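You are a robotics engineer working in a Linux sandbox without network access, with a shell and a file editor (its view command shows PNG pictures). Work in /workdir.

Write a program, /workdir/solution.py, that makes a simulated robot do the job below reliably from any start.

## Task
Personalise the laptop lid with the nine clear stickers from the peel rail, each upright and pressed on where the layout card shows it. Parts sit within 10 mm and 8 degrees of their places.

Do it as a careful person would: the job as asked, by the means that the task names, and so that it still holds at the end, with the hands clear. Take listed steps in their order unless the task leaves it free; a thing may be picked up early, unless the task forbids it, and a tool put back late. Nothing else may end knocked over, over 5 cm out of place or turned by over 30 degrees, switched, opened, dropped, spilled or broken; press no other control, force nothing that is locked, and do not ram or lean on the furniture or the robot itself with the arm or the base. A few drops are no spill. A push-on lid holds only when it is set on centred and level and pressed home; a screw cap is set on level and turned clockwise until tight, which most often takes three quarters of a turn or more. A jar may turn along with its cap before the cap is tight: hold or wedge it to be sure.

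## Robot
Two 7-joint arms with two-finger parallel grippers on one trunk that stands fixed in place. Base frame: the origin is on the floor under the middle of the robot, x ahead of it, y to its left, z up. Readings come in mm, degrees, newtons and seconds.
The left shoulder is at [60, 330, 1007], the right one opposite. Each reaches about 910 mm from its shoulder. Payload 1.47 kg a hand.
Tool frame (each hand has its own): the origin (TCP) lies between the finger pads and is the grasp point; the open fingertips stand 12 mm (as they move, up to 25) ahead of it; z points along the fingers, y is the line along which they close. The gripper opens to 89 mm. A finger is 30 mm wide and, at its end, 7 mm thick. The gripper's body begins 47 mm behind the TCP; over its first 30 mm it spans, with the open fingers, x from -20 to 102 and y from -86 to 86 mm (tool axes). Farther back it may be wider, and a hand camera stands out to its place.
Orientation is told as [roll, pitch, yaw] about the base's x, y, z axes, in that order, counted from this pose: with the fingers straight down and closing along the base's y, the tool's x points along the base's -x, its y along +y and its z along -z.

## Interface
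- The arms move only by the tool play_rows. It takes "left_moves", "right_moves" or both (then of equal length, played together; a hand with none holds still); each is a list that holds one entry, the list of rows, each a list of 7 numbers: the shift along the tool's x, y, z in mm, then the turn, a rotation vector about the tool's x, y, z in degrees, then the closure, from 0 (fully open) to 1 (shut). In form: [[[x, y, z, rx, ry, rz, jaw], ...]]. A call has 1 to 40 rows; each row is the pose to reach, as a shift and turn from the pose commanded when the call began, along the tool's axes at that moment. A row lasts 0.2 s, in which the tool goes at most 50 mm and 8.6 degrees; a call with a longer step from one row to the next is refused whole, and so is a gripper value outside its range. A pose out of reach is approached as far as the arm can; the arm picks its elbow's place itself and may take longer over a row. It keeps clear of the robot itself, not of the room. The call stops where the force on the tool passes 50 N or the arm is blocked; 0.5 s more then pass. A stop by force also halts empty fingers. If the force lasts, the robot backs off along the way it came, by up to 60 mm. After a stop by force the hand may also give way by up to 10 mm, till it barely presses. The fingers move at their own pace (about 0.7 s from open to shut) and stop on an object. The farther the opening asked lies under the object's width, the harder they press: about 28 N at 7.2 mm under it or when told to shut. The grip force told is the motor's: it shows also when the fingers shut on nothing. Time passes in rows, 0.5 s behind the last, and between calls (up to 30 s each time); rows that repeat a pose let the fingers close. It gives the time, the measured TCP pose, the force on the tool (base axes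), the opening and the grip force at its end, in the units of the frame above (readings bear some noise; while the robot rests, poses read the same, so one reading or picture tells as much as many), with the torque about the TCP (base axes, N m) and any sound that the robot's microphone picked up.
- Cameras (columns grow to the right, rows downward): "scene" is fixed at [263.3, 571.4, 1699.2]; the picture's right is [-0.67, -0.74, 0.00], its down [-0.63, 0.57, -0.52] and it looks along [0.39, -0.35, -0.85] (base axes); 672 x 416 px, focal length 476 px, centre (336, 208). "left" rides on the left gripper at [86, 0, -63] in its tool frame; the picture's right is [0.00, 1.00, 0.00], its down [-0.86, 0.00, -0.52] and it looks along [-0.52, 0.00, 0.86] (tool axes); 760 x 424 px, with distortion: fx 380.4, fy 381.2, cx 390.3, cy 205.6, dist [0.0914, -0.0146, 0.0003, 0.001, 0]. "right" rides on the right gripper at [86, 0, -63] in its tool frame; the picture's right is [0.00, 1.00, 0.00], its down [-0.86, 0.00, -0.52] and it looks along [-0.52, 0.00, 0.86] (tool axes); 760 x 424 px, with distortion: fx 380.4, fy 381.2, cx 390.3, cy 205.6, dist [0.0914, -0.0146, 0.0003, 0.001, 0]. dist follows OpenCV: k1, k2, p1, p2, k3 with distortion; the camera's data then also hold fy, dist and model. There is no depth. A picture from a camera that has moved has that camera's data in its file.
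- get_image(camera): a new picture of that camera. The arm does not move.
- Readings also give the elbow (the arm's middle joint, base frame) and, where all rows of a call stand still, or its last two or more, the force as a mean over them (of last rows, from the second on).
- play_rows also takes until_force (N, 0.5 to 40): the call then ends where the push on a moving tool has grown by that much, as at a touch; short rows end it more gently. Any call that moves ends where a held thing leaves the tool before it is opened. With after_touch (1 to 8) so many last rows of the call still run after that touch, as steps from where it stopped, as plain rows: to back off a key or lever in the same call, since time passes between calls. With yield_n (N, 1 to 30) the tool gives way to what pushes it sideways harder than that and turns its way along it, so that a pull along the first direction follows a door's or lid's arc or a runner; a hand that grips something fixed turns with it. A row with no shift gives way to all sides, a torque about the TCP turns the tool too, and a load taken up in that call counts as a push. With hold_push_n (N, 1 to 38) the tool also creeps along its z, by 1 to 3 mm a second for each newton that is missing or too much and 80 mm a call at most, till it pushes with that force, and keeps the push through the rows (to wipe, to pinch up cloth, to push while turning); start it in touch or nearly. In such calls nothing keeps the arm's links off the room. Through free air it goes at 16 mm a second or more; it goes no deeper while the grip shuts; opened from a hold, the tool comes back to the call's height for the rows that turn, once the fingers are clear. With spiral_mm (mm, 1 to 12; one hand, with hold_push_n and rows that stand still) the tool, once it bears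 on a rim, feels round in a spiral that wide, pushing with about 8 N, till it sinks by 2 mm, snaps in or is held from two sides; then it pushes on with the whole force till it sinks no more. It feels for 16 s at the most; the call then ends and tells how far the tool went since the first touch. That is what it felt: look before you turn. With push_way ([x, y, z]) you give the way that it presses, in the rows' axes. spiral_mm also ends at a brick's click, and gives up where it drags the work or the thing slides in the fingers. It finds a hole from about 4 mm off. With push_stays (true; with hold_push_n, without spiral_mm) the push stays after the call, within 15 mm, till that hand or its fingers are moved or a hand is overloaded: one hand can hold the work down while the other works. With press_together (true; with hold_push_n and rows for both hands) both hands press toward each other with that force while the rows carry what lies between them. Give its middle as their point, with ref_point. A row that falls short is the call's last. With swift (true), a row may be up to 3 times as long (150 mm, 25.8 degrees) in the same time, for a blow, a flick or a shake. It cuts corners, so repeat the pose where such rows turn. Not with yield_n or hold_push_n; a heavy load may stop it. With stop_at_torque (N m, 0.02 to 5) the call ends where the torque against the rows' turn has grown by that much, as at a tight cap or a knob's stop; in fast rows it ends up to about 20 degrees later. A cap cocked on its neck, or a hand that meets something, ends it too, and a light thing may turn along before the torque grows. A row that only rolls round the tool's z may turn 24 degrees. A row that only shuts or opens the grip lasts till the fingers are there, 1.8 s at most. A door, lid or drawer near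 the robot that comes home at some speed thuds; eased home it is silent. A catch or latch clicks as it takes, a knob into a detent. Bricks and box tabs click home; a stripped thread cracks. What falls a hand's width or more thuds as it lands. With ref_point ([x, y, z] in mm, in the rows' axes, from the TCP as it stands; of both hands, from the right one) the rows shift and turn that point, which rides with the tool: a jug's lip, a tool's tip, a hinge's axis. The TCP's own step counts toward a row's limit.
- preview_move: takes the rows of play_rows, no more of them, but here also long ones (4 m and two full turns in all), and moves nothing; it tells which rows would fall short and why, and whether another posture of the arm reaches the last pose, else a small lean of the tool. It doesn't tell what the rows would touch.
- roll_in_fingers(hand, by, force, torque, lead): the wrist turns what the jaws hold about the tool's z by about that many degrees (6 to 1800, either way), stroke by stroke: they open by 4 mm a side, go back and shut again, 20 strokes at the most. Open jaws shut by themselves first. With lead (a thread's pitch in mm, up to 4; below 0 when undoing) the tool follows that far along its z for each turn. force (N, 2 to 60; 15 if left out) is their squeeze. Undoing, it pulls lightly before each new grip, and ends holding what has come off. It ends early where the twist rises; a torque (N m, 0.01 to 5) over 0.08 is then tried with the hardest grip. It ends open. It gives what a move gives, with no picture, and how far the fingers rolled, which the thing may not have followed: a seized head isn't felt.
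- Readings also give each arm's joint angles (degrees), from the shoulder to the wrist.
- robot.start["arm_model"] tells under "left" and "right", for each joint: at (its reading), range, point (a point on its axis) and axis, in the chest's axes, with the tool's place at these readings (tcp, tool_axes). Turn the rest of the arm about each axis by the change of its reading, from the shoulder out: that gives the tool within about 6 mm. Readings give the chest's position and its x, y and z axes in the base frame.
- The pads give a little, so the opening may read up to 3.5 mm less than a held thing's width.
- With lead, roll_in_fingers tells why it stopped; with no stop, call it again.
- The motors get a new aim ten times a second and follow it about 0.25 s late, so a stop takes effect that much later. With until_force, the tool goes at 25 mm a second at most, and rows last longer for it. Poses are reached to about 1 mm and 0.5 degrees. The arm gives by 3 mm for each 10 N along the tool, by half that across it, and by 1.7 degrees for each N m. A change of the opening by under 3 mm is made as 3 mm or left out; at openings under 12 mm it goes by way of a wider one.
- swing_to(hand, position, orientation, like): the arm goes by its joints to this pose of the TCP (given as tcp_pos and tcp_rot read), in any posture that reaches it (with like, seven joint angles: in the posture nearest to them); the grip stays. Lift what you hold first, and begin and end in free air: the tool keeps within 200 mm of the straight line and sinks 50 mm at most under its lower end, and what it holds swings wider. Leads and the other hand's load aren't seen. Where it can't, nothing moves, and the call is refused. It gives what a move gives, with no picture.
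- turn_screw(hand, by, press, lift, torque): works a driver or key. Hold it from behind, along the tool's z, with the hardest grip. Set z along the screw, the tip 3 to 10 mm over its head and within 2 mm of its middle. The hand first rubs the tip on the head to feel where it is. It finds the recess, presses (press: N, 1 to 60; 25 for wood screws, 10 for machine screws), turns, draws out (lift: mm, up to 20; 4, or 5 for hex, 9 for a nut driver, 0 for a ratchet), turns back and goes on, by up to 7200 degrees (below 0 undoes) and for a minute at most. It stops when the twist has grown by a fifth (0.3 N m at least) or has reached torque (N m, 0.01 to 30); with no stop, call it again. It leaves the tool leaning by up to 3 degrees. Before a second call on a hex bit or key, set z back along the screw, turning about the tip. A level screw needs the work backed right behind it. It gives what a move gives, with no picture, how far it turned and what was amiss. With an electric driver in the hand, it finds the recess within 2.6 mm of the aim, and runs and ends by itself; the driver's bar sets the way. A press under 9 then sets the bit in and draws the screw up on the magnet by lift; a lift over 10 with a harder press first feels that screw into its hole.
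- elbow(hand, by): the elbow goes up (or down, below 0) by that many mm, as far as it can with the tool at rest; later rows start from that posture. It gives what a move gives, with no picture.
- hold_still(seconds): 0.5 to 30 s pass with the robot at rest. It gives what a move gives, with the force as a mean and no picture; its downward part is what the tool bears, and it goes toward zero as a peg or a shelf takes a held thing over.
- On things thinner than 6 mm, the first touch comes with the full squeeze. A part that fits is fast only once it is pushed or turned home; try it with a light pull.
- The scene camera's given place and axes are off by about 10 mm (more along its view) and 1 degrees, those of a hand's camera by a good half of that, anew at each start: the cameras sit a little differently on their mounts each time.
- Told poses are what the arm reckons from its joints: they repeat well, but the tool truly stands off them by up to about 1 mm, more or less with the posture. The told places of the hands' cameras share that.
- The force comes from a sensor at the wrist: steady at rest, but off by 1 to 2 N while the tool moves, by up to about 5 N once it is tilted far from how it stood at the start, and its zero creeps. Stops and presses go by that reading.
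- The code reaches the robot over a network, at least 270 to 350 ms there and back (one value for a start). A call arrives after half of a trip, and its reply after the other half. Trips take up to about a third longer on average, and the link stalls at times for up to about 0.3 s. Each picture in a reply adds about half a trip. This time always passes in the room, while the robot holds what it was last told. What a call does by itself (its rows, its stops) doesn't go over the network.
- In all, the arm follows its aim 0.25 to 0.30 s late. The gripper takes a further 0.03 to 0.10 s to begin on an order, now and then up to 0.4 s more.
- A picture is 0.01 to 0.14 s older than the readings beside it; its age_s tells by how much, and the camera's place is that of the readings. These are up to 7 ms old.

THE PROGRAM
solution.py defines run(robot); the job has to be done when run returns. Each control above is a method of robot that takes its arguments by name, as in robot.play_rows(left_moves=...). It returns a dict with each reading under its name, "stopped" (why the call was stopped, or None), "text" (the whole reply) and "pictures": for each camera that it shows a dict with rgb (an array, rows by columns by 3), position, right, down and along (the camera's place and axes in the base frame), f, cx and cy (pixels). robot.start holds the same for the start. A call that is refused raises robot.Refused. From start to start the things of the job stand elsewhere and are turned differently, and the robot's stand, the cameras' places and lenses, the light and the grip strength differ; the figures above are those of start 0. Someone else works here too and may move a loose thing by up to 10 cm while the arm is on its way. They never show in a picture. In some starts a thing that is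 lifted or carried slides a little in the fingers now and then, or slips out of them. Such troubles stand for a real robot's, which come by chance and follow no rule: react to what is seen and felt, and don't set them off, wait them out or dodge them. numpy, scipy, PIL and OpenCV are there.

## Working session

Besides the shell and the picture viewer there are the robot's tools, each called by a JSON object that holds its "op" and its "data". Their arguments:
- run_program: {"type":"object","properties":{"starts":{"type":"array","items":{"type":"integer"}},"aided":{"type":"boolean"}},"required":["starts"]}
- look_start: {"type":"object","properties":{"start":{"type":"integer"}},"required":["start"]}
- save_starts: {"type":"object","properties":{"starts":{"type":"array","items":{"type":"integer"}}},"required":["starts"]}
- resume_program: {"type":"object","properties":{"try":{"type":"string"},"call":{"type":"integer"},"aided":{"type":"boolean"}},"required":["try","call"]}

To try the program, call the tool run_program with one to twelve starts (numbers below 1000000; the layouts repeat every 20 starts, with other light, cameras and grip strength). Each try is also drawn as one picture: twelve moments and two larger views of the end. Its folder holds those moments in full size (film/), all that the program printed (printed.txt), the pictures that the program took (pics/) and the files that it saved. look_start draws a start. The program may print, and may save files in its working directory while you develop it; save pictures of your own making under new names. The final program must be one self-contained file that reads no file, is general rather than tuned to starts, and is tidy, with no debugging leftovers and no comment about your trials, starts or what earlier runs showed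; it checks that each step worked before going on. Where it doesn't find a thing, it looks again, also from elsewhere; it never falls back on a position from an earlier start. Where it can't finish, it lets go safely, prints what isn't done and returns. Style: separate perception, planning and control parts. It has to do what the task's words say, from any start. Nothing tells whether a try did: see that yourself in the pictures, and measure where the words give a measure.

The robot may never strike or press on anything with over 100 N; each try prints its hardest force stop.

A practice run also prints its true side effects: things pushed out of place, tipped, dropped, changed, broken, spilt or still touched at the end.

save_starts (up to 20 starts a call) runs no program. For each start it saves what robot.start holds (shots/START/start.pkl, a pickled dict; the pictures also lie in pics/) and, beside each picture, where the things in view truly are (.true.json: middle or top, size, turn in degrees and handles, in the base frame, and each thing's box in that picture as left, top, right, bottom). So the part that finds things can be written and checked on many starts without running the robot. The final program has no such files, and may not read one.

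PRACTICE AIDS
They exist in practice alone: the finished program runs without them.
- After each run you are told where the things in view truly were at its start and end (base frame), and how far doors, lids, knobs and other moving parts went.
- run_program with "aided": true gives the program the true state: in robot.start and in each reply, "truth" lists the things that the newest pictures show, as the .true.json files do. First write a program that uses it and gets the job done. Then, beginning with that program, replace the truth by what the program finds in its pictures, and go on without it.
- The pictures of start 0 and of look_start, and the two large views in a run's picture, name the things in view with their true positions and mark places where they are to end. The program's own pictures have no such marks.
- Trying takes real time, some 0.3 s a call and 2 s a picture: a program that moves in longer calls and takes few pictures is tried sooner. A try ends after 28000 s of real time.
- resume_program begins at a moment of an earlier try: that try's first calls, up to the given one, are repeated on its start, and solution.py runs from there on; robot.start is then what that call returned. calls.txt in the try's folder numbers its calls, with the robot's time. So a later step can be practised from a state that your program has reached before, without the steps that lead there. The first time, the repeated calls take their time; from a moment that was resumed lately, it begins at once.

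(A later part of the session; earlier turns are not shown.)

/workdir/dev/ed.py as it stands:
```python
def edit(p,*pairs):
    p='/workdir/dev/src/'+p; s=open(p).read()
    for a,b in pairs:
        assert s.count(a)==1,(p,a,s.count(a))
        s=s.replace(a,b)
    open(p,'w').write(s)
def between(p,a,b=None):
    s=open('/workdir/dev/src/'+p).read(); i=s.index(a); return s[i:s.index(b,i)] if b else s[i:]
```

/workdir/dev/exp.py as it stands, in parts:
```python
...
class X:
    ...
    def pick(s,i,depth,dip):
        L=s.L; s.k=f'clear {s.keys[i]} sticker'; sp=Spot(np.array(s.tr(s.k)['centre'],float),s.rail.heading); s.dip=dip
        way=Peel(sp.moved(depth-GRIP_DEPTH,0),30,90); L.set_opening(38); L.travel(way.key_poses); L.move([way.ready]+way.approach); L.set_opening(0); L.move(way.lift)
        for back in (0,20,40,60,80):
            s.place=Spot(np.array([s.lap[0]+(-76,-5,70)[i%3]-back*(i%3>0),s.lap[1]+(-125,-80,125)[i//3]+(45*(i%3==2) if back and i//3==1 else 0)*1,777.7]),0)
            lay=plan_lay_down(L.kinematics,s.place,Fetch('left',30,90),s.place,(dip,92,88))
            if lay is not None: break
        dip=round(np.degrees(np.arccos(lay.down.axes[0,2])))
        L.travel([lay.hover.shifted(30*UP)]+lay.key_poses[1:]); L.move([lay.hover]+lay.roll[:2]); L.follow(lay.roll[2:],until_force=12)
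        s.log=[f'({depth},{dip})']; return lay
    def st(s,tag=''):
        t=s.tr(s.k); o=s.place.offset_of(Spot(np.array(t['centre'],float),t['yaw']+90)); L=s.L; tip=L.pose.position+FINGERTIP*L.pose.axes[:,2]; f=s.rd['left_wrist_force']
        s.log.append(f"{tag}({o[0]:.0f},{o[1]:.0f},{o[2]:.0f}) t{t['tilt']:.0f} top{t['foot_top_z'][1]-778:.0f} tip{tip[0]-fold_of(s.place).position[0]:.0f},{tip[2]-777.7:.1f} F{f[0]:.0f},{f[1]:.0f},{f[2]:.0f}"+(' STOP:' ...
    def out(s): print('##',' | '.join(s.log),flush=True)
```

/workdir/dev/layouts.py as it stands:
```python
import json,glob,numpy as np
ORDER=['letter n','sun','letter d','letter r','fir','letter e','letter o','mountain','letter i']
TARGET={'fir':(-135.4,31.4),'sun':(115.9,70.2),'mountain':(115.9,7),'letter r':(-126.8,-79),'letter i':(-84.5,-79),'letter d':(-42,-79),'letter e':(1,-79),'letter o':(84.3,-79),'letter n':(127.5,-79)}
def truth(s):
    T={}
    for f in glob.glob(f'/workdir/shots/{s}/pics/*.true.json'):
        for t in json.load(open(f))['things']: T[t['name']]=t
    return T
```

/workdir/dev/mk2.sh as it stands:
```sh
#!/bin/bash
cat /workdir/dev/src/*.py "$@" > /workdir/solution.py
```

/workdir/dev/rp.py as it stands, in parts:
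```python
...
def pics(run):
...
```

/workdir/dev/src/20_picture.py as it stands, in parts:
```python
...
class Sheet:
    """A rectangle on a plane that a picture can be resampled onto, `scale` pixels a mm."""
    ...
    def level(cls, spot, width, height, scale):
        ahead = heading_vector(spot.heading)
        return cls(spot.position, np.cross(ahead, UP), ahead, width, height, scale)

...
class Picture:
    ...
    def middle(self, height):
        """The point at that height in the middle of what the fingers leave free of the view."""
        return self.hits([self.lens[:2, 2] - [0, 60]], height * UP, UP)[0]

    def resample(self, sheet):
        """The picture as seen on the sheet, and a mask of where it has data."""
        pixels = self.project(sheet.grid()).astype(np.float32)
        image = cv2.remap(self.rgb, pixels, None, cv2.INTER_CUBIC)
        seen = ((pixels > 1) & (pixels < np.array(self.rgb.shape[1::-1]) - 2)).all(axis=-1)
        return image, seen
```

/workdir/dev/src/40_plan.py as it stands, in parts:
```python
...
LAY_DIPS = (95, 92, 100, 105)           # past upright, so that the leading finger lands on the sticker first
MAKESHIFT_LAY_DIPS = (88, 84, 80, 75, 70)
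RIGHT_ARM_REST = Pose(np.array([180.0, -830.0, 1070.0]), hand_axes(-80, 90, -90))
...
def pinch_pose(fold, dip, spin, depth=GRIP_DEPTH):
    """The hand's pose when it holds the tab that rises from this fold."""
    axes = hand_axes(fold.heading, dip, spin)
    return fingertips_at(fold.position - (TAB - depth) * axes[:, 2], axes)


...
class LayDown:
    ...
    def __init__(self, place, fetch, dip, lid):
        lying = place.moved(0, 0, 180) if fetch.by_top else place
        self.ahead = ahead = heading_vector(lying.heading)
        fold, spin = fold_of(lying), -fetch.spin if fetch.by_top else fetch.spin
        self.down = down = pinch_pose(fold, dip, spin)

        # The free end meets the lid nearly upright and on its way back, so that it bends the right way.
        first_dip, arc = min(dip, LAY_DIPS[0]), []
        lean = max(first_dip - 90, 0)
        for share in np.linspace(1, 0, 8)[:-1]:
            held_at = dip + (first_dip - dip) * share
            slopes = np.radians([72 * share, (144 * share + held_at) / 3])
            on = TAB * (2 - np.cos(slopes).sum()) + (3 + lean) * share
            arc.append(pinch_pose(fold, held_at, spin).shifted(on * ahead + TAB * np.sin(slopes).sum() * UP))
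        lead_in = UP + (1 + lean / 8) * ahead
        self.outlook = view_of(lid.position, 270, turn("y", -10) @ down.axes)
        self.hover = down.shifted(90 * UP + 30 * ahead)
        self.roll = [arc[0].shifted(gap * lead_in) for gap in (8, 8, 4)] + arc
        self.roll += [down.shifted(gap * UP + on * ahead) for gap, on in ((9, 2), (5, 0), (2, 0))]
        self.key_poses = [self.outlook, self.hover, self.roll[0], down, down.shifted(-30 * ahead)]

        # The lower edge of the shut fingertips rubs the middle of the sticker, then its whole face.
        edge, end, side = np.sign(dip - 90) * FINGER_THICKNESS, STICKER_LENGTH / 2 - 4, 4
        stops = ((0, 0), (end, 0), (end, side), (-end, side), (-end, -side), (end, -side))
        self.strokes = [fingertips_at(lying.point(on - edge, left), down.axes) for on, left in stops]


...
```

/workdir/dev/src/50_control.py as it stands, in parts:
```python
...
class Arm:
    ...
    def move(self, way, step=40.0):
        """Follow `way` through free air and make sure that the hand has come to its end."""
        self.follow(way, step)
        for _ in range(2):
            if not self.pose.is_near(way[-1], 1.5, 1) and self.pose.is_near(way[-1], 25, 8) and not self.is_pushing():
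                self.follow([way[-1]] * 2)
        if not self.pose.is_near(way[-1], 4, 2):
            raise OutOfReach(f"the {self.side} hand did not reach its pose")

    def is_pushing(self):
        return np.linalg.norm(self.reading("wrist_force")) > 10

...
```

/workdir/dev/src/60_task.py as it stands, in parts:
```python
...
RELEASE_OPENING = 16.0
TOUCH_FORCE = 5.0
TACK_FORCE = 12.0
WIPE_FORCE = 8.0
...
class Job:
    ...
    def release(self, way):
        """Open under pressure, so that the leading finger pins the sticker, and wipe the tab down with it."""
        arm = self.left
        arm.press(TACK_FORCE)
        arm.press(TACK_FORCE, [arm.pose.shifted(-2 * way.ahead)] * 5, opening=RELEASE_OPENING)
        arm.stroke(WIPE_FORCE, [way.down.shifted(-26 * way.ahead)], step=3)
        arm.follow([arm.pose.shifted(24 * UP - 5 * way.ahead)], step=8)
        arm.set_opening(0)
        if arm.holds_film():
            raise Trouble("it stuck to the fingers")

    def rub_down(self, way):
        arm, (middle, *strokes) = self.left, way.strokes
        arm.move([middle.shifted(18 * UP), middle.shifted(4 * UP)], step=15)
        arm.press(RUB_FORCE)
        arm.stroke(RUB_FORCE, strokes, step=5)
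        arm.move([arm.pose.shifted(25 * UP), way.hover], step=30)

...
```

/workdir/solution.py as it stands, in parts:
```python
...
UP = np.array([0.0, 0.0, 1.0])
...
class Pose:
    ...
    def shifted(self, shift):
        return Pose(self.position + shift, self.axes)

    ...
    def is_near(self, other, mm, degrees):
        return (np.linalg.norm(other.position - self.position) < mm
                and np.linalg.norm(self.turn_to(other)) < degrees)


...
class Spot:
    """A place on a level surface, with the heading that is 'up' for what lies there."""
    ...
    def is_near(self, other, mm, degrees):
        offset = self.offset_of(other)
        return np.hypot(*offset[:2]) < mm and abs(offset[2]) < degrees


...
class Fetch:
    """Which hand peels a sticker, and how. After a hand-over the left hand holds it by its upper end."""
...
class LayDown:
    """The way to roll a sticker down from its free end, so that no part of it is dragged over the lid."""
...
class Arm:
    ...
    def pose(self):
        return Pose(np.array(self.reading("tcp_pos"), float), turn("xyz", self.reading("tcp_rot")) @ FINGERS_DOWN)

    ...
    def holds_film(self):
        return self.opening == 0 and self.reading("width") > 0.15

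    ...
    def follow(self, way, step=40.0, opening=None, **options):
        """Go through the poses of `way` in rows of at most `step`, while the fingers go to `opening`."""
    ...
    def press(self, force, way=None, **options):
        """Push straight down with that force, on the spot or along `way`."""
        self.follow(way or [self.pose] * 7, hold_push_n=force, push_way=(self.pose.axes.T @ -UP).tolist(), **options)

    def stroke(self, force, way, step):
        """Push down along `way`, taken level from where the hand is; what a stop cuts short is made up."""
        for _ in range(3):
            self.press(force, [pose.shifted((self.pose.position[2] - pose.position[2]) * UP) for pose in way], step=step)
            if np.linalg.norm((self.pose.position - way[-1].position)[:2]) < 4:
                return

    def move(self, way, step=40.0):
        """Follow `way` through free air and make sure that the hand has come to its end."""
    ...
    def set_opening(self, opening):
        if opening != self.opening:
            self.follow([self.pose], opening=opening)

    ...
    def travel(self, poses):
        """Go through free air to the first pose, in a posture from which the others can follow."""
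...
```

View /workdir/runs/029_start118/film.png

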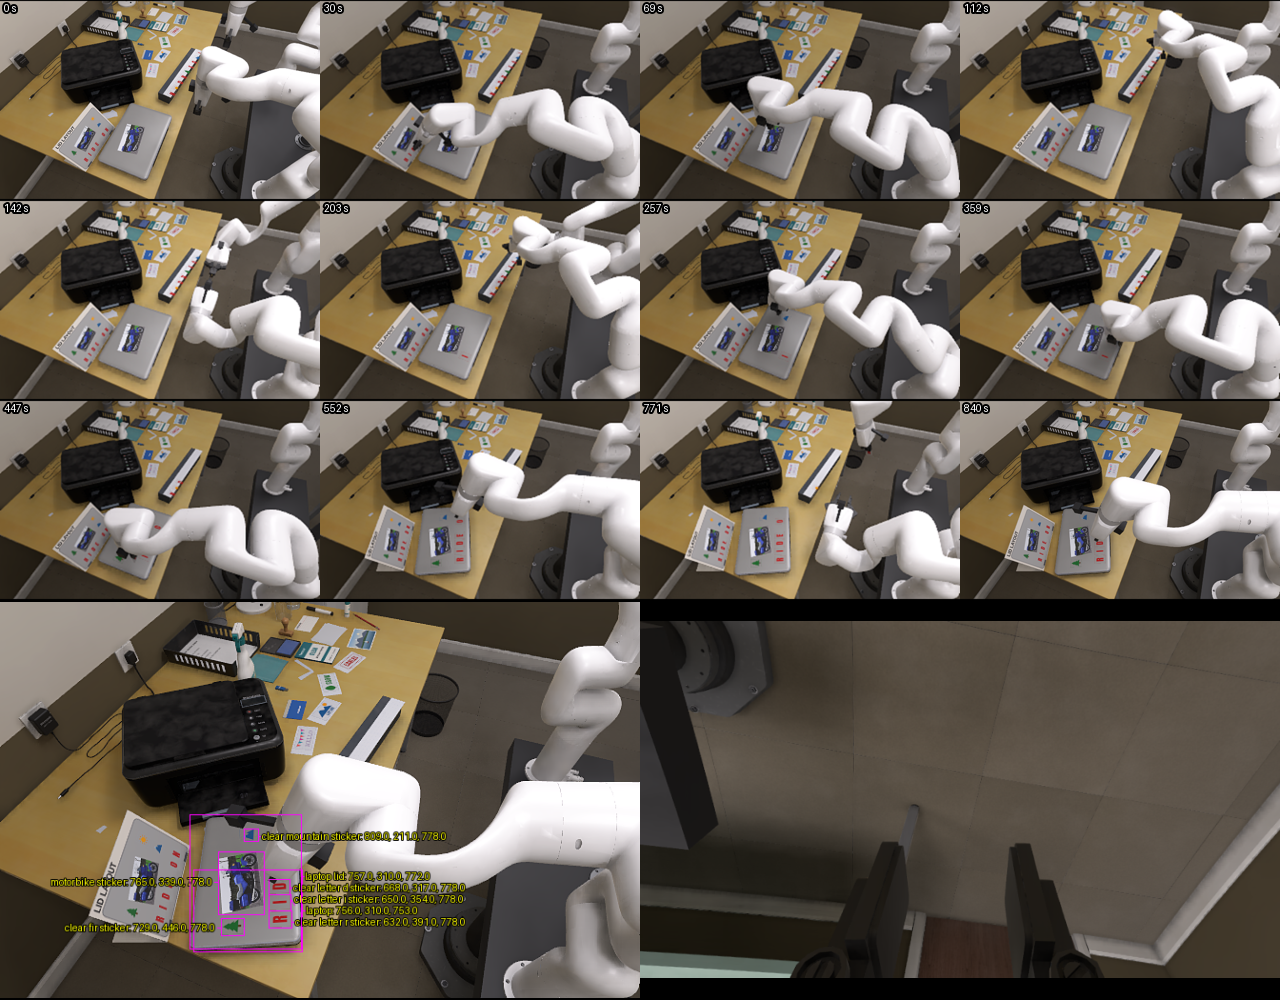

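```bash
cd /workdir/runs; grep -h '^##' 029_start112/printed.txt | sed -n '/survey_rail call/,/## lay call/p' | grep -v '##    ' | cut -c1-170 | head -20; echo; grep -h '^##' 029_start102/printed.txt | grep -B2 -A6 'STOP call 293' | cut -c1-170; grep -h 'held thing' 0{1,2}*/printed.txt | wc -l; grep -h '^## peel' 02[239]*/printed.txt | grep -v 'tilt 3[01]' | cut -c1-150 | head -30
```

```text
## survey_rail call 35 t 84.7 w 88.8 88.8 
##   see peel letter i 0.99 [ 1.1 -0.2  0. ]
##   STOP call 42 play_rows stopped in row 6 (left hand): the held thing left the tool; the commanded pose is now the measured one [] clock: 108.0 left_tcp_pos: [515.9, -
##   TROUBLE in peel the left hand did not reach its pose
## peel call 42 t 108.0 w 0.4 88.8 [letter i: off [ -19.  -708.5  -12. ] tilt 30 z [875.0, 901.0]]
## put_back call 47 t 118.3 w 38.0 88.8 [letter i: off [ -24.  -706.5  -12. ] tilt 2 z [809.0, 811.0]]
##   see peel letter i 0.98 [2.7 1.6 0. ]
## peel call 53 t 128.0 w 0.4 88.8 [letter i: off [ -37.  -703.5  -13. ] tilt 43 z [899.0, 935.0]]
##   Fetch(side='left', dip=42, spin=90)
##   see lay letter i 0.9 [ 0.3  2.8 -3. ]
## lay call 60 t 140.7 w 0.4 88.8 [letter i: off [8.  3.5 0. ] tilt 6 z [777.0, 797.0]]

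##   see lies_in_place sun 0.98 [-0.3  0.7  0. ]
##   see peel letter n 0.98 [-0.6  0.3  0. ]
##   STOP call 293 play_rows stopped in row 7 (left hand): the held thing left the tool; the commanded pose is now the measured one [] clock: 647.4 left_tcp_pos: [549.2, 
## peel call 293 t 647.4 w 0.3 38.0 [letter n: off [  14.  -112.5   -5. ] tilt 31 z [907.0, 934.0]]
##   Fetch(side='left', dip=30, spin=90)
##   see lay letter n 0.89 [ 1.1 -1.1  0. ]
## lay call 300 t 659.5 w 0.3 38.0 [letter n: off [10.  -0.5  0. ] tilt 7 z [777.0, 797.0]]
## release call 305 t 670.2 w 0.0 38.0 [letter n: off [ 2.  -0.5  1. ] tilt 0 z [777.0, 778.0]]
## rub_down call 310 t 683.3 w 0.0 38.0 [letter n: off [ 2.  -0.5  1. ] tilt 0 z [777.0, 778.0]]
4
## peel call 117 t 282.9 w 0.5 38.0 [letter o: off [  29.  -479.7    0. ] tilt 32 z [907.0, 934.0]]
## peel call 143 t 334.1 w 0.5 38.0 [letter e: off [  27. -513.    0.] tilt 32 z [907.0, 934.0]]
## peel call 170 t 385.1 w 0.5 38.0 [fir: off [ -82.4 -599.4    0. ] tilt 32 z [906.0, 933.0]]
## peel call 41 t 107.4 w 37.6 88.8 [letter i: off [ -84.  -755.5    0. ] tilt 0 z [810.0, 810.0]]
## peel call 53 t 142.4 w 38.4 88.8 [letter i: off [ -84.  -755.5    0. ] tilt 0 z [810.0, 810.0]]
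## peel call 68 t 178.0 w 38.0 88.8 [letter i: off [ -84.  -755.5    0. ] tilt 0 z [810.0, 810.0]]
## peel call 83 t 214.1 w 38.0 88.8 [letter i: off [ -84.  -755.5    0. ] tilt 0 z [810.0, 810.0]]
## peel call 100 t 262.2 w 88.4 0.4 [letter i: off [ -93.  -754.5    0. ] tilt 43 z [899.0, 935.0]]
## peel call 136 t 335.9 w 38.0 38.0 [mountain: off [-170.  -505.1    0. ] tilt 0 z [810.0, 810.0]]
## peel call 150 t 372.1 w 38.0 38.0 [mountain: off [-170.  -505.1    0. ] tilt 0 z [810.0, 810.0]]
## peel call 166 t 405.8 w 38.4 38.0 [mountain: off [-170.  -505.1    0. ] tilt 0 z [810.0, 810.0]]
## peel call 180 t 436.4 w 37.6 38.0 [mountain: off [-170.  -505.1    0. ] tilt 0 z [810.0, 810.0]]
## peel call 233 t 555.7 w 38.0 38.0 [letter o: off [ -84.  -486.7    0. ] tilt 0 z [810.0, 810.0]]
## peel call 249 t 601.0 w 0.4 38.0 [letter o: off [ -95.  -486.7    0. ] tilt 43 z [898.0, 933.0]]
## peel call 81 t 193.3 w 38.1 38.1 [mountain: off [ 81.9 740.4 169. ] tilt 0 z [810.0, 810.0]]
## peel call 97 t 234.8 w 0.3 38.1 [mountain: off [ 92.9 738.3 169. ] tilt 43 z [899.0, 935.0]]
## peel call 118 t 282.1 w 0.4 38.0 [letter o: off [ -53.  -437.7   -7. ] tilt 43 z [899.0, 934.0]]
## peel call 43 t 123.7 w 88.8 0.4 [letter i: off [ -94.  -755.5    1. ] tilt 43 z [898.0, 934.0]]
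## peel call 121 t 293.9 w 0.4 38.0 [letter o: off [ -94.  -485.7    0. ] tilt 43 z [898.0, 934.0]]
## peel call 80 t 219.6 w 0.4 38.0 [mountain: off [-109.  -500.1    1. ] tilt 32 z [907.0, 934.0]]
## peel call 80 t 207.3 w 0.4 38.2 [mountain: off [-116.  -518.1    5. ] tilt 43 z [899.0, 935.0]]
## peel call 108 t 258.8 w 0.4 38.2 [letter o: off [ -33.  -498.7    4. ] tilt 43 z [898.0, 933.0]]
## peel call 161 t 359.3 w 0.4 38.2 [fir: off [-152.4 -619.4    5. ] tilt 32 z [906.0, 933.0]]
## peel call 53 t 128.0 w 0.4 88.8 [letter i: off [ -37.  -703.5  -13. ] tilt 43 z [899.0, 935.0]]
## peel call 111 t 280.3 w 0.5 37.9 [letter o: off [ -39.  -515.7    0. ] tilt 32 z [906.0, 933.0]]
## peel call 165 t 395.7 w 88.8 0.5 [fir: off [-151.4 -635.4    1. ] tilt 32 z [905.0, 933.0]]
## peel call 146 t 349.6 w 0.4 37.8 [letter e: off [  -6. -508.   -7.] tilt 32 z [907.0, 934.0]]
```

```bash
cd /workdir/dev; python3 - <<'EOF'
s=open('exp.py').read()
a=s.index("        for back in (0,20"); b=s.index("        L.travel([lay.hover.shifted(30*UP)]")
s=s[:a]+"""        s.place=Spot(np.array([s.lap[0]+(-60,0,60)[i%3],s.lap[1]+(-125,-80,125)[i//3],777.7]),0)
        lay=LayDown(s.place,Fetch('left',30,90),dip,s.place)
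"""+s[b:]
open('exp.py','w').write(s)
EOF
cat > e17.py <<'EOF'
SETS={-111:(12,-2,8),-110:(3,0,3),-150:(6,-6,6),-149:(6,-6,6)}
def run(robot):
    x=X(robot); L=x.L; F,SH,F2=SETS[x.id]; print('## set',F,SH,F2)
    for i,(depth,dip) in enumerate(((13.5,82),(13.5,72),(13.5,60),(11,82),(11,72),(11,60),(16,82),(16,72),(16,60))):
      try:
        lay=x.pick(i,depth,dip)
        L.press(F); x.st()
        L.press(F,[L.pose.shifted(SH*lay.ahead)]*5,opening=16); x.st('open')
        L.stroke(F2,[lay.down.shifted(-26*lay.ahead)],3); stop=x.rd['stopped']
        L.follow([L.pose.shifted(24*UP-5*lay.ahead)],step=8); L.set_opening(0); x.st('end'); x.log.append(str(stop or '')[:40]); x.out()
        if L.holds_film(): print('## HELD'); break
        L.move([lay.hover.shifted(30*UP)])
      except Exception as e: print('##',repr(e)); break
    print('\n'*3000)
EOF
./mk2.sh exp.py e17.py; python3 -c "import ast;ast.parse(open('/workdir/solution.py').read())"
```

```text
(no output)
```

{"op": "run_program", "data": {"starts": [0,5,12], "aided": true}}

```text
start 0: the program ran to its end; ended at 100 s after 45 calls; force stops 0; side effects: cut d is still touched; picture: runs/030_start0/film.png
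truly, at the start (base frame, mm): laptop middle [645.0, 335.0, 753.0], turned 90.0 degrees; clear letter n sticker middle [603.0, 90.0, 810.0], turned -93.0 degrees; clear sun sticker middle [600.0, 41.0, 810.0], turned -93.0 degrees; clear letter d sticker middle [597.0, -9.0, 810.0], turned -93.0 degrees; clear letter r sticker middle [594.0, -59.0, 810.0], turned -93.0 degrees; clear fir sticker middle [591.0, -109.0, 810.0], turned -93.0 degrees; clear letter e sticker middle [588.0, -159.0, 810.0], turned -93.0 degrees; clear letter o sticker middle [585.0, -209.0, 810.0], turned -93.0 degrees; clear mountain sticker middle [582.0, -259.0, 810.0], turned -93.0 degrees; clear letter i sticker middle [579.0, -309.0, 810.0], turned -93.0 degrees; sticker peel rail middle [628.0, -111.0, 775.0], turned -93.0 degrees
truly, at the end (base frame, mm): laptop middle [645.0, 335.0, 753.0], turned 90.0 degrees; clear letter n sticker middle [578.0, 212.0, 778.0], turned -90.0 degrees; clear sun sticker middle [624.0, 210.0, 778.0], turned -90.0 degrees; clear letter d sticker middle [674.0, 209.0, 788.0], turned -90.0 degrees; clear letter r sticker middle [594.0, -59.0, 810.0], turned -93.0 degrees; clear fir sticker middle [591.0, -109.0, 810.0], turned -93.0 degrees; clear letter e sticker middle [588.0, -159.0, 810.0], turned -93.0 degrees; clear letter o sticker middle [585.0, -209.0, 810.0], turned -93.0 degrees; clear mountain sticker middle [582.0, -259.0, 810.0], turned -93.0 degrees; clear letter i sticker middle [579.0, -309.0, 810.0], turned -93.0 degrees; laptop lid middle [646.0, 335.0, 772.0], turned to -0.0 degrees (shut 0.0, open 100.0); motorbike sticker middle [665.0, 357.0, 778.0], turned -81.0 degrees; backing paper scrap middle [861.0, 257.0, 740.0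], its own corners [[813.0, 249.0, 740.0], [833.0, 227.0, 740.0], [866.0, 221.0, 740.0], [877.0, 299.0, 740.0]], 100% lying open; printer paper flap middle [890.0, 176.0, 763.0], turned to 90.0 degrees (shut 0.0, open 90.0); printer tray extension middle [894.0, 194.0, 766.0], slid to 0.0 (shut 0.0, open 82.0); printer power button middle [826.0, 36.0, 913.0], slid to -0.0 (shut 0.0, open 2.0)
truly, parts that move: printer power button slides from 0 (shut) to 2 (open) mm: -0 at the start, -0 to -0 on the way, -0 at the end; laptop lid turns from 0 (shut) to 100 (open) degrees: -0 at the start, -0 to -0 on the way, -0 at the end; printer copy button slides from 0 (shut) to 2 (open) mm: -0 at the start, -0 to -0 on the way, -0 at the end; printer scan button slides from 0 (shut) to 2 (open) mm: -0 at the start, -0 to -0 on the way, -0 at the end; printer paper flap turns from 0 (shut) to 90 (open) degrees: 90 at the start, 90 to 90 on the way, 90 at the end; printer tray extension slides from 0 (shut) to 82 (open) mm: 0 at the start, 0 to 0 on the way, 0 at the end; printer test button slides from 0 (shut) to 2 (open) mm: -0 at the start, -0 to -0 on the way, -0 at the end

start 5: the program ran to its end; ended at 283 s after 127 calls; force stops 0; side effects: none; picture: runs/030_start5/film.png
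truly, at the start (base frame, mm): laptop middle [645.0, 335.0, 753.0], turned 90.0 degrees; clear letter n sticker middle [616.0, 93.0, 810.0], turned -105.0 degrees; clear sun sticker middle [603.0, 45.0, 810.0], turned -105.0 degrees; clear letter d sticker middle [590.0, -4.0, 810.0], turned -105.0 degrees; clear letter r sticker middle [578.0, -52.0, 810.0], turned -105.0 degrees; clear fir sticker middle [565.0, -100.0, 810.0], turned -105.0 degrees; clear letter e sticker middle [552.0, -149.0, 810.0], turned -105.0 degrees; clear letter o sticker middle [539.0, -197.0, 810.0], turned -105.0 degrees; clear mountain sticker middle [526.0, -245.0, 810.0], turned -105.0 degrees; clear letter i sticker middle [513.0, -293.0, 810.0], turned -105.0 degrees; sticker peel rail middle [601.0, -110.0, 775.0], turned -105.0 degrees; laptop lid middle [646.0, 335.0, 772.0], turned to -0.0 degrees (shut 0.0, open 100.0); motorbike sticker middle [666.0, 357.0, 778.0], turned -81.0 degrees
truly, at the end (base frame, mm): laptop middle [645.0, 335.0, 753.0], turned 90.0 degrees; clear letter n sticker middle [587.0, 211.0, 778.0], turned -90.0 degrees; clear sun sticker middle [648.0, 211.0, 778.0], turned -90.0 degrees; clear letter d sticker middle [707.0, 211.0, 780.0], turned -90.0 degrees; clear letter r sticker middle [590.0, 255.0, 778.0], turned -90.0 degrees; clear fir sticker middle [646.0, 255.0, 778.0], turned -90.0 degrees; clear letter o sticker middle [588.0, 460.0, 778.0], turned -91.0 degrees; clear mountain sticker middle [646.0, 460.0, 778.0], turned -90.0 degrees; clear letter i sticker middle [693.0, 460.0, 778.0], turned -90.0 degrees; motorbike sticker middle [665.0, 357.0, 778.0], turned -81.0 degrees; laptop lid middle [646.0, 335.0, 772.0], turned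 to -0.0 degrees (shut 0.0, open 100.0); layout card middle [891.0, 440.0, 829.0], turned -92.0 degrees; backing paper scrap middle [861.0, 257.0, 740.0], its own corners [[813.0, 249.0, 740.0], [833.0, 227.0, 740.0], [866.0, 221.0, 740.0], [877.0, 299.0, 740.0]], 100% lying open; printer tray extension middle [894.0, 194.0, 766.0], slid to 0.0 (shut 0.0, open 82.0); printer paper flap middle [890.0, 176.0, 763.0], turned to 90.0 degrees (shut 0.0, open 90.0)
truly, parts that move: laptop lid turns from 0 (shut) to 100 (open) degrees: -0 at the start, -0 to -0 on the way, -0 at the end; printer paper flap turns from 0 (shut) to 90 (open) degrees: 90 at the start, 90 to 90 on the way, 90 at the end; printer tray extension slides from 0 (shut) to 82 (open) mm: 0 at the start, 0 to 0 on the way, 0 at the end

start 12: the program ran to its end; ended at 95 s after 43 calls; force stops 0; side effects: cut d is still touched; picture: runs/030_start12/film.png
truly, at the start (base frame, mm): laptop middle [645.0, 285.0, 753.0], turned 90.0 degrees; clear letter n sticker middle [620.0, 54.0, 810.0], turned -102.0 degrees; clear sun sticker middle [610.0, 5.0, 810.0], turned -102.0 degrees; clear letter d sticker middle [600.0, -44.0, 810.0], turned -102.0 degrees; clear letter r sticker middle [590.0, -93.0, 810.0], turned -102.0 degrees; clear fir sticker middle [580.0, -142.0, 810.0], turned -102.0 degrees; clear letter e sticker middle [570.0, -191.0, 810.0], turned -102.0 degrees; clear letter o sticker middle [560.0, -240.0, 810.0], turned -102.0 degrees; clear mountain sticker middle [550.0, -289.0, 810.0], turned -102.0 degrees; clear letter i sticker middle [540.0, -338.0, 810.0], turned -102.0 degrees; sticker peel rail middle [616.0, -150.0, 775.0], turned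 -102.0 degrees; laptop lid middle [646.0, 285.0, 772.0], turned to -0.0 degrees (shut 0.0, open 100.0); motorbike sticker middle [666.0, 307.0, 778.0], turned -81.0 degrees
truly, at the end (base frame, mm): laptop middle [645.0, 285.0, 753.0], turned 90.0 degrees; clear letter n sticker middle [584.0, 160.0, 778.0], turned -91.0 degrees; clear sun sticker middle [635.0, 160.0, 778.0], turned -90.0 degrees; clear letter d sticker middle [677.0, 160.0, 788.0], turned -90.0 degrees; clear letter r sticker middle [590.0, -93.0, 810.0], turned -102.0 degrees; clear fir sticker middle [580.0, -142.0, 810.0], turned -102.0 degrees; clear letter e sticker middle [570.0, -191.0, 810.0], turned -102.0 degrees; clear letter o sticker middle [560.0, -240.0, 810.0], turned -102.0 degrees; clear mountain sticker middle [550.0, -289.0, 810.0], turned -102.0 degrees; clear letter i sticker middle [540.0, -338.0, 810.0], turned -102.0 degrees; laptop lid middle [646.0, 285.0, 772.0], turned to -0.0 degrees (shut 0.0, open 100.0); motorbike sticker middle [665.0, 307.0, 778.0], turned -81.0 degrees; backing paper scrap middle [861.0, 207.0, 740.0], its own corners [[813.0, 199.0, 740.0], [833.0, 177.0, 740.0], [866.0, 171.0, 740.0], [877.0, 249.0, 740.0]], 100% lying open; printer paper flap middle [890.0, 126.0, 763.0], turned to 90.0 degrees (shut 0.0, open 90.0); printer tray extension middle [894.0, 144.0, 766.0], slid to 0.0 (shut 0.0, open 82.0); printer copy button middle [844.0, -36.0, 913.0], slid to -0.0 (shut 0.0, open 2.0)
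truly, parts that move: laptop lid turns from 0 (shut) to 100 (open) degrees: -0 at the start, -0 to -0 on the way, -0 at the end; printer copy button slides from 0 (shut) to 2 (open) mm: -0 at the start, -0 to -0 on the way, -0 at the end; printer test button slides from 0 (shut) to 2 (open) mm: -0 at the start, -0 to -0 on the way, -0 at the end; printer paper flap turns from 0 (shut) to 90 (open) degrees: 90 at the start, 90 to 90 on the way, 90 at the end; printer stop button slides from 0 (shut) to 2 (open) mm: -0 at the start, -0 to -0 on the way, -0 at the end; printer tray extension slides from 0 (shut) to 82 (open) mm: 0 at the start, 0 to 0 on the way, 0 at the end
```

```bash
cd /workdir/runs; for r in 030_*; do grep '^##' $r/printed.txt | sed -E 's/ t0 / /g; s/top0 .* \|/|/' | cut -c1-170; done
```

```text
## set 12 -2 8
## (13.5,82) | (7,2,0) top17 tip-0,3.0 F-7,2,13 | open(4,2,1) t8 top17 tip-0,0.9 F-4,2,12 | end(-6,1,0) | 
## (13.5,72) | (7,0,0) top16 tip0,3.1 F-4,2,12 | open(4,0,0) top13 tip-3,-1.5 F-5,2,12 | end(-20,0,0) t1 | 
## (13.5,60) | (5,0,0) top15 tip-1,3.7 F-6,2,13 | open(6,0,0) t2 top11 tip-3,-1.4 F-5,2,12 | end(-31,-1,0) t17 top20 tip-41,16.1 F0,0,1 | 
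## HELD
## set 6 -6 6
## (13.5,82) | (8,1,0) top17 tip-0,4.7 F-1,0,5 | open(1,0,-1) t10 top13 tip-6,1.7 F-0,0,7 | end(-1,0,0) | 
## (13.5,72) | (6,0,0) top16 tip-1,2.7 F-2,1,6 | open(2,0,0) top11 tip-7,-0.9 F-2,0,6 | end(-10,0,0) top1 tip-32,18.4 F0,-0,0 | 
## (13.5,60) | (5,-1,0) top15 tip-1,2.6 F-3,2,7 | open(-2,-1,0) t11 top14 tip-7,0.1 F-1,1,6 | end(-28,0,0) t20 top21 tip-38,17.2 F-0,-0,0 | 
## HELD
## set 3 0 3
## (13.5,82) | (8,1,0) top17 tip0,5.5 F-1,1,3 | open(4,1,0) top13 tip-1,2.5 F-2,1,3 | end(2,1,0) | 
## (13.5,72) | (7,0,0) top16 tip-0,4.3 F-1,1,3 | open(6,0,1) t13 top12 tip-1,3.7 F-0,-1,3 | end(3,1,0) t4 top4 tip-32,24.5 F-0,0,-0 | 
## (13.5,60) | (5,0,0) top15 tip-1,3.3 F0,0,3 | open(4,1,0) t14 top14 tip-2,2.0 F-1,1,4 | end(3,1,0) t4 top4 tip-33,23.5 F0,0,-1 | 
## (11,82) | (8,1,0) top17 tip-1,5.4 F-1,1,3 | open(7,0,0) t9 top12 tip-0,2.0 F-2,1,5 | end(5,0,0) | 
## (11,72) | (7,0,0) top16 tip-1,7.3 F0,0,2 | open(3,0,0) top11 tip-1,4.5 F-2,1,5 | end(1,0,0) | 
## (11,60) | (7,-1,-1) top15 tip-1,6.7 F0,2,4 | open(8,-1,0) t8 top7 tip-2,5.6 F-1,0,4 | end(8,-1,0) t5 top5 tip-33,25.7 F-0,1,-0 | 
## (16,82) | (7,0,0) top17 tip-0,1.6 F-2,0,4 | open(6,0,-1) t8 top15 tip-0,1.5 F1,0,3 | end(3,0,-1) | 
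## (16,72) | (7,0,0) top16 tip-0,3.6 F-1,0,3 | open(4,0,0) t5 top14 tip-1,2.7 F-0,0,2 | end(1,0,0) t1 top1 tip-32,22.5 F0,0,-0 | 
## (16,60) | (3,0,0) t4 top16 tip-2,2.7 F-2,1,3 | open(1,0,0) t13 top15 tip-2,2.3 F-2,1,4 | end(-12,0,0) | 
```

```bash
cd /workdir/dev; python3 - <<'EOF'
from ed import edit
edit('40_plan.py',("MAKESHIFT_LAY_DIPS = (88, 84, 80, 75, 70)","MAKESHIFT_LAY_DIPS = (88, 82, 75, 68, 62, 57)"),
("        self.down = down = pinch_pose(fold, dip, spin)\n","        self.down = down = pinch_pose(fold, dip, spin)\n        self.pins = dip > 85        # whether the leading finger comes down on the sticker as the hand opens\n"))
edit('60_task.py',("""        \"\"\"Open under pressure, so that the leading finger pins the sticker, and wipe the tab down with it.\"\"\"
        arm = self.left
        arm.press(TACK_FORCE)
        arm.press(TACK_FORCE, [arm.pose.shifted(-2 * way.ahead)] * 5, opening=RELEASE_OPENING)
        arm.stroke(WIPE_FORCE, [way.down.shifted(-26 * way.ahead)], step=3)
""","""        \"\"\"Open under pressure and wipe the tab down; a slanted hand lets the tab slide off its lower finger.\"\"\"
        arm = self.left
        if way.pins:
            arm.press(TACK_FORCE)
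            arm.press(TACK_FORCE, [arm.pose.shifted(-2 * way.ahead)] * 5, opening=RELEASE_OPENING)
            arm.stroke(WIPE_FORCE, [way.down.shifted(-26 * way.ahead)], step=3)
        else:
            arm.press(LIGHT_FORCE)
            arm.press(LIGHT_FORCE, [arm.pose] * 5, opening=RELEASE_OPENING)
            arm.follow([arm.pose.shifted(3 * UP - back * way.ahead) for back in (3, 26)], step=3)
"""),("TOUCH_FORCE = 5.0\n","LIGHT_FORCE = 3.0\nTOUCH_FORCE = 5.0\n"))
edit('50_control.py',("""        for _ in range(2):
            if not self.pose.is_near(way[-1], 1.5, 1) and self.pose.is_near(way[-1], 25, 8) and not self.is_pushing():
                self.follow([way[-1]] * 2)
""","""        for _ in range(2):
            may_go_on = self.pose.is_near(way[-1], 25, 8) or "left the tool" in (self.readings["stopped"] or "")
            if may_go_on and not self.pose.is_near(way[-1], 1.5, 1) and not self.is_pushing():
                self.follow([way[-1]] * 2)
"""))
EOF
cat > e18.py <<'EOF'
def run(robot):
    x=X(robot); L=x.L; J=Job(robot); J.left=L
    for i,(depth,dip) in enumerate(((13.5,82),(13.5,68),(13.5,57),(11,75),(11,68),(11,62),(16,75),(16,68),(16,62))):
      try:
        lay=x.pick(i,depth,dip); x.st()
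        J.release(lay); x.st('rel'); J.rub_down(lay); x.st('end'); x.out()
        L.move([lay.hover.shifted(30*UP)])
      except Exception as e: print('##',repr(e)); x.out(); break
    print('\n'*3000)
EOF
./mk2.sh exp.py e18.py; python3 -c "import ast;ast.parse(open('/workdir/solution.py').read())"; cat ev.py rp.py | head -60
```

```text
import glob,pickle,time,sys
for f in sorted(glob.glob('/workdir/dev/src/*.py')): exec(compile(open(f).read(),f,'exec'))
from show import grid
np.set_printoptions(precision=2,suppress=True,linewidth=180)
def load(run):
    out,T=pickle.load(open(run+'/data.pkl','rb')); m=Mount()
    return {k:Picture(v,m) for k,v in out.items()},T,m
RUNS=sorted(glob.glob('/workdir/runs/016*'))
from ev import *
import json
def pics(run):
    m=Mount(); out=[]
    for f in sorted(glob.glob(f'/workdir/runs/{run}/pics/*_left.png'))[1:]:
        d=json.load(open(f[:-3]+'json')); d['rgb']=cv2.imread(f)[:,:,::-1]; out.append(Picture(d,m))
    try:
        e,p,h,M=pickle.load(open(f'/workdir/runs/{run}/state.pkl','rb')); m.error=e; ms=[]
        for v in M: k=Motif.__new__(Motif); k.__dict__.update(v); ms.append(k)
        return out,Spot(p,h),ms
    except FileNotFoundError: return out,None,None
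from layouts import TARGET
def name(m): return min(TARGET,key=lambda k:np.hypot(TARGET[k][0]+22+m.place[1],TARGET[k][1]-20.5-m.place[0]))
```

{"op": "run_program", "data": {"starts": [0,5], "aided": true}}

```text
start 0: the program ran to its end; ended at 401 s after 174 calls; force stops 1, the hardest at 50 N; side effects: none; picture: runs/031_start0/film.png
truly, at the start (base frame, mm): laptop middle [645.0, 335.0, 753.0], turned 90.0 degrees; clear letter n sticker middle [603.0, 90.0, 810.0], turned -93.0 degrees; clear sun sticker middle [600.0, 41.0, 810.0], turned -93.0 degrees; clear letter d sticker middle [597.0, -9.0, 810.0], turned -93.0 degrees; clear letter r sticker middle [594.0, -59.0, 810.0], turned -93.0 degrees; clear fir sticker middle [591.0, -109.0, 810.0], turned -93.0 degrees; clear letter e sticker middle [588.0, -159.0, 810.0], turned -93.0 degrees; clear letter o sticker middle [585.0, -209.0, 810.0], turned -93.0 degrees; clear mountain sticker middle [582.0, -259.0, 810.0], turned -93.0 degrees; clear letter i sticker middle [579.0, -309.0, 810.0], turned -93.0 degrees; sticker peel rail middle [628.0, -111.0, 775.0], turned -93.0 degrees
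truly, at the end (base frame, mm): laptop middle [645.0, 335.0, 753.0], turned 90.0 degrees; clear letter n sticker middle [589.0, 212.0, 778.0], turned -90.0 degrees; clear sun sticker middle [647.0, 210.0, 778.0], turned -90.0 degrees; clear letter d sticker middle [705.0, 211.0, 778.0], turned -91.0 degrees; clear letter r sticker middle [585.0, 255.0, 778.0], turned -90.0 degrees; clear fir sticker middle [657.0, 255.0, 778.0], turned -90.0 degrees; clear letter e sticker middle [707.0, 255.0, 778.0], turned -90.0 degrees; clear letter o sticker middle [588.0, 460.0, 778.0], turned -90.0 degrees; clear mountain sticker middle [648.0, 460.0, 778.0], turned -91.0 degrees; clear letter i sticker middle [706.0, 461.0, 778.0], turned -90.0 degrees; motorbike sticker middle [665.0, 357.0, 778.0], turned -81.0 degrees; laptop lid middle [646.0, 335.0, 772.0], turned to -0.0 degrees (shut 0.0, open 100.0); layout card middle [905.0, 442.0, 829.0], turned -89.0 degrees; backing paper scrap middle [861.0, 257.0, 740.0], its own corners [[813.0, 249.0, 740.0], [833.0, 227.0, 740.0], [866.0, 221.0, 740.0], [877.0, 299.0, 740.0]], 100% lying open; printer tray extension middle [894.0, 194.0, 766.0], slid to 0.0 (shut 0.0, open 82.0); printer paper flap middle [890.0, 176.0, 763.0], turned to 90.0 degrees (shut 0.0, open 90.0)
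truly, parts that move: printer power button slides from 0 (shut) to 2 (open) mm: -0 at the start, -0 to -0 on the way, -0 at the end; laptop lid turns from 0 (shut) to 100 (open) degrees: -0 at the start, -0 to -0 on the way, -0 at the end; printer copy button slides from 0 (shut) to 2 (open) mm: -0 at the start, -0 to -0 on the way, -0 at the end; printer scan button slides from 0 (shut) to 2 (open) mm: -0 at the start, -0 to -0 on the way, -0 at the end; printer paper flap turns from 0 (shut) to 90 (open) degrees: 90 at the start, 90 to 90 on the way, 90 at the end; printer tray extension slides from 0 (shut) to 82 (open) mm: 0 at the start, 0 to 0 on the way, 0 at the end; printer test button slides from 0 (shut) to 2 (open) mm: -0 at the start, -0 to -0 on the way, -0 at the end

start 5: the program ran to its end; ended at 81 s after 34 calls; force stops 0; side effects: cut sun is still touched; picture: runs/031_start5/film.png
truly, at the start (base frame, mm): laptop middle [645.0, 335.0, 753.0], turned 90.0 degrees; clear letter n sticker middle [616.0, 93.0, 810.0], turned -105.0 degrees; clear sun sticker middle [603.0, 45.0, 810.0], turned -105.0 degrees; clear letter d sticker middle [590.0, -4.0, 810.0], turned -105.0 degrees; clear letter r sticker middle [578.0, -52.0, 810.0], turned -105.0 degrees; clear fir sticker middle [565.0, -100.0, 810.0], turned -105.0 degrees; clear letter e sticker middle [552.0, -149.0, 810.0], turned -105.0 degrees; clear letter o sticker middle [539.0, -197.0, 810.0], turned -105.0 degrees; clear mountain sticker middle [526.0, -245.0, 810.0], turned -105.0 degrees; clear letter i sticker middle [513.0, -293.0, 810.0], turned -105.0 degrees; sticker peel rail middle [601.0, -110.0, 775.0], turned -105.0 degrees; laptop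 lid middle [646.0, 335.0, 772.0], turned to -0.0 degrees (shut 0.0, open 100.0); motorbike sticker middle [666.0, 357.0, 778.0], turned -81.0 degrees
truly, at the end (base frame, mm): laptop middle [645.0, 335.0, 753.0], turned 90.0 degrees; clear letter n sticker middle [586.0, 210.0, 778.0], turned -90.0 degrees; clear sun sticker middle [614.0, 210.0, 798.0], turned -90.0 degrees; clear letter d sticker middle [590.0, -4.0, 810.0], turned -105.0 degrees; clear letter r sticker middle [578.0, -52.0, 810.0], turned -105.0 degrees; clear fir sticker middle [565.0, -100.0, 810.0], turned -105.0 degrees; laptop lid middle [646.0, 335.0, 772.0], turned to -0.0 degrees (shut 0.0, open 100.0); motorbike sticker middle [666.0, 357.0, 778.0], turned -81.0 degrees; backing paper scrap middle [861.0, 257.0, 740.0], its own corners [[813.0, 249.0, 740.0], [833.0, 227.0, 740.0], [866.0, 221.0, 740.0], [877.0, 299.0, 740.0]], 100% lying open; printer paper flap middle [890.0, 176.0, 763.0], turned to 90.0 degrees (shut 0.0, open 90.0); printer tray extension middle [894.0, 194.0, 766.0], slid to 0.0 (shut 0.0, open 82.0); sticker peel rail middle [601.0, -110.0, 775.0], turned -105.0 degrees; layout card middle [891.0, 440.0, 829.0], turned -92.0 degrees; backing of the hello sticker middle [772.0, -160.0, 740.0], turned -77.0 degrees; clear hello sticker middle [774.0, -169.0, 740.0], turned -77.0 degrees; printer paper guide middle [1025.0, 160.0, 777.0], slid to 0.0 (shut 0.0, open 108.0)
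truly, parts that move: laptop lid turns from 0 (shut) to 100 (open) degrees: -0 at the start, -0 to -0 on the way, -0 at the end; printer paper flap turns from 0 (shut) to 90 (open) degrees: 90 at the start, 90 to 90 on the way, 90 at the end; printer tray extension slides from 0 (shut) to 82 (open) mm: 0 at the start, 0 to 0 on the way, 0 at the end; printer paper guide slides from 0 (shut) to 108 (open) mm: 0 at the start, 0 to 0 on the way, 0 at the end
```

```bash
cd /workdir/runs; for r in 031_*; do grep '^##' $r/printed.txt | sed -E 's/ t0 / /g; s/ F[-0-9,]+//g' | cut -c1-170; done
```

```text
## (13.5,82) | (7,2,0) t10 top20 tip-1,6.5 | rel(4,2,0) t1 top0 tip-32,27.7 | end(4,2,0) top0 tip30,93.7
## (13.5,68) | (5,1,0) t3 top17 tip-2,5.9 | rel(2,0,0) t5 top5 tip-32,30.6 | end(2,0,0) top0 tip29,93.8
## (13.5,57) | (4,0,-1) t4 top16 tip-2,4.5 | rel(0,1,-1) top0 tip-32,29.5 | end(0,1,-1) top0 tip28,93.8
## (11,75) | (6,-1,0) t3 top18 tip-2,6.1 | rel(0,0,0) top0 tip-33,30.1 | end(0,0,0) top0 tip29,93.5
## (11,68) | (6,0,0) top16 tip-1,6.0 | rel(6,0,0) t5 top5 tip-32,31.5 | end(12,0,0) top0 tip28,93.2
## (11,62) | (8,0,0) top15 tip-1,8.5 | rel(2,0,0) t1 top1 tip-32,33.4 | end(2,0,0) top0 tip28,93.9
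## (16,75) | (6,0,0) t8 top19 tip-2,5.6 | rel(3,0,0) t3 top3 tip-32,28.7 | end(3,0,0) top0 tip30,94.5
## (16,68) | (6,0,0) t10 top19 tip-1,5.6 | rel(3,0,-1) t4 top4 tip-31,29.3 | end(3,0,-1) top0 tip29,94.2
## (16,62) | (5,1,0) t3 top16 tip-1,5.7 | rel(1,1,0) t1 top0 tip-32,31.6 | end(1,1,0) top0 tip28,93.6
## (13.5,82) | (8,0,0) t1 top17 tip-0,5.8 | rel(1,0,0) t1 top1 tip-32,27.2 | end(1,0,0) top0 tip30,94.4
## Trouble('it stuck to the fingers')
## (13.5,68) | (6,1,0) t4 top17 tip-1,5.4
```

```bash
cd /workdir/dev; cat show.py; cat > t16.py <<'EOF'
from rp import *
def pairs(run):
    P,spot,ms=pics(run); out=[]
    for a,b in zip(P,P[1:]):
        tcp=lambda p:p.told_position-p.told_axes@np.array([0,0,0])
        if b.told_position[2]<885 and 940<a.told_position[2]<985 and np.linalg.norm((a.told_position-b.told_position)[:2])<45: out.append((a,b))
    return out,spot,ms
if __name__=='__main__':
    pr,spot,ms=pairs('029_start118'); print(len(pr)); ims=[]
    for k in (1,2,5,8):
        a,b=pr[k]; sh=Sheet.level(Spot(b.middle(spot.position[2]),0),260,300,1.0)
        ims+= [a.resample(sh)[0],b.resample(sh)[0]]
    cv2.imwrite('/workdir/viz/a.png',np.vstack([np.hstack(ims[0::2]),np.hstack(ims[1::2])])[:,:,::-1])
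EOF
python3 t16.py
```

```text
import sys,pickle,cv2,numpy as np
def grid(ims,nc,f=1):
    H=max(i.shape[0] for i in ims);W=max(i.shape[1] for i in ims)
    ims=[cv2.copyMakeBorder(i if i.ndim==3 else cv2.cvtColor(i,cv2.COLOR_GRAY2BGR),0,H-i.shape[0],0,W-i.shape[1],0) for i in ims]
    while len(ims)%nc: ims.append(np.zeros_like(ims[0]))
    g=np.vstack([np.hstack(ims[i:i+nc]) for i in range(0,len(ims),nc)])
    cv2.imwrite('/workdir/viz/a.png',cv2.resize(g,None,fx=f,fy=f,interpolation=cv2.INTER_AREA)[:,:,::-1])
if __name__=='__main__':
    out,T=pickle.load(open(f'/workdir/runs/{sys.argv[1]}/data.pkl','rb')); ims=[]
    for n,p in out.items():
        im=p['rgb'][::-1,::-1].copy(); cv2.putText(im,n,(5,30),0,1,(255,255,0),2); ims.append(im)
    grid(ims,4,.62)
9
```

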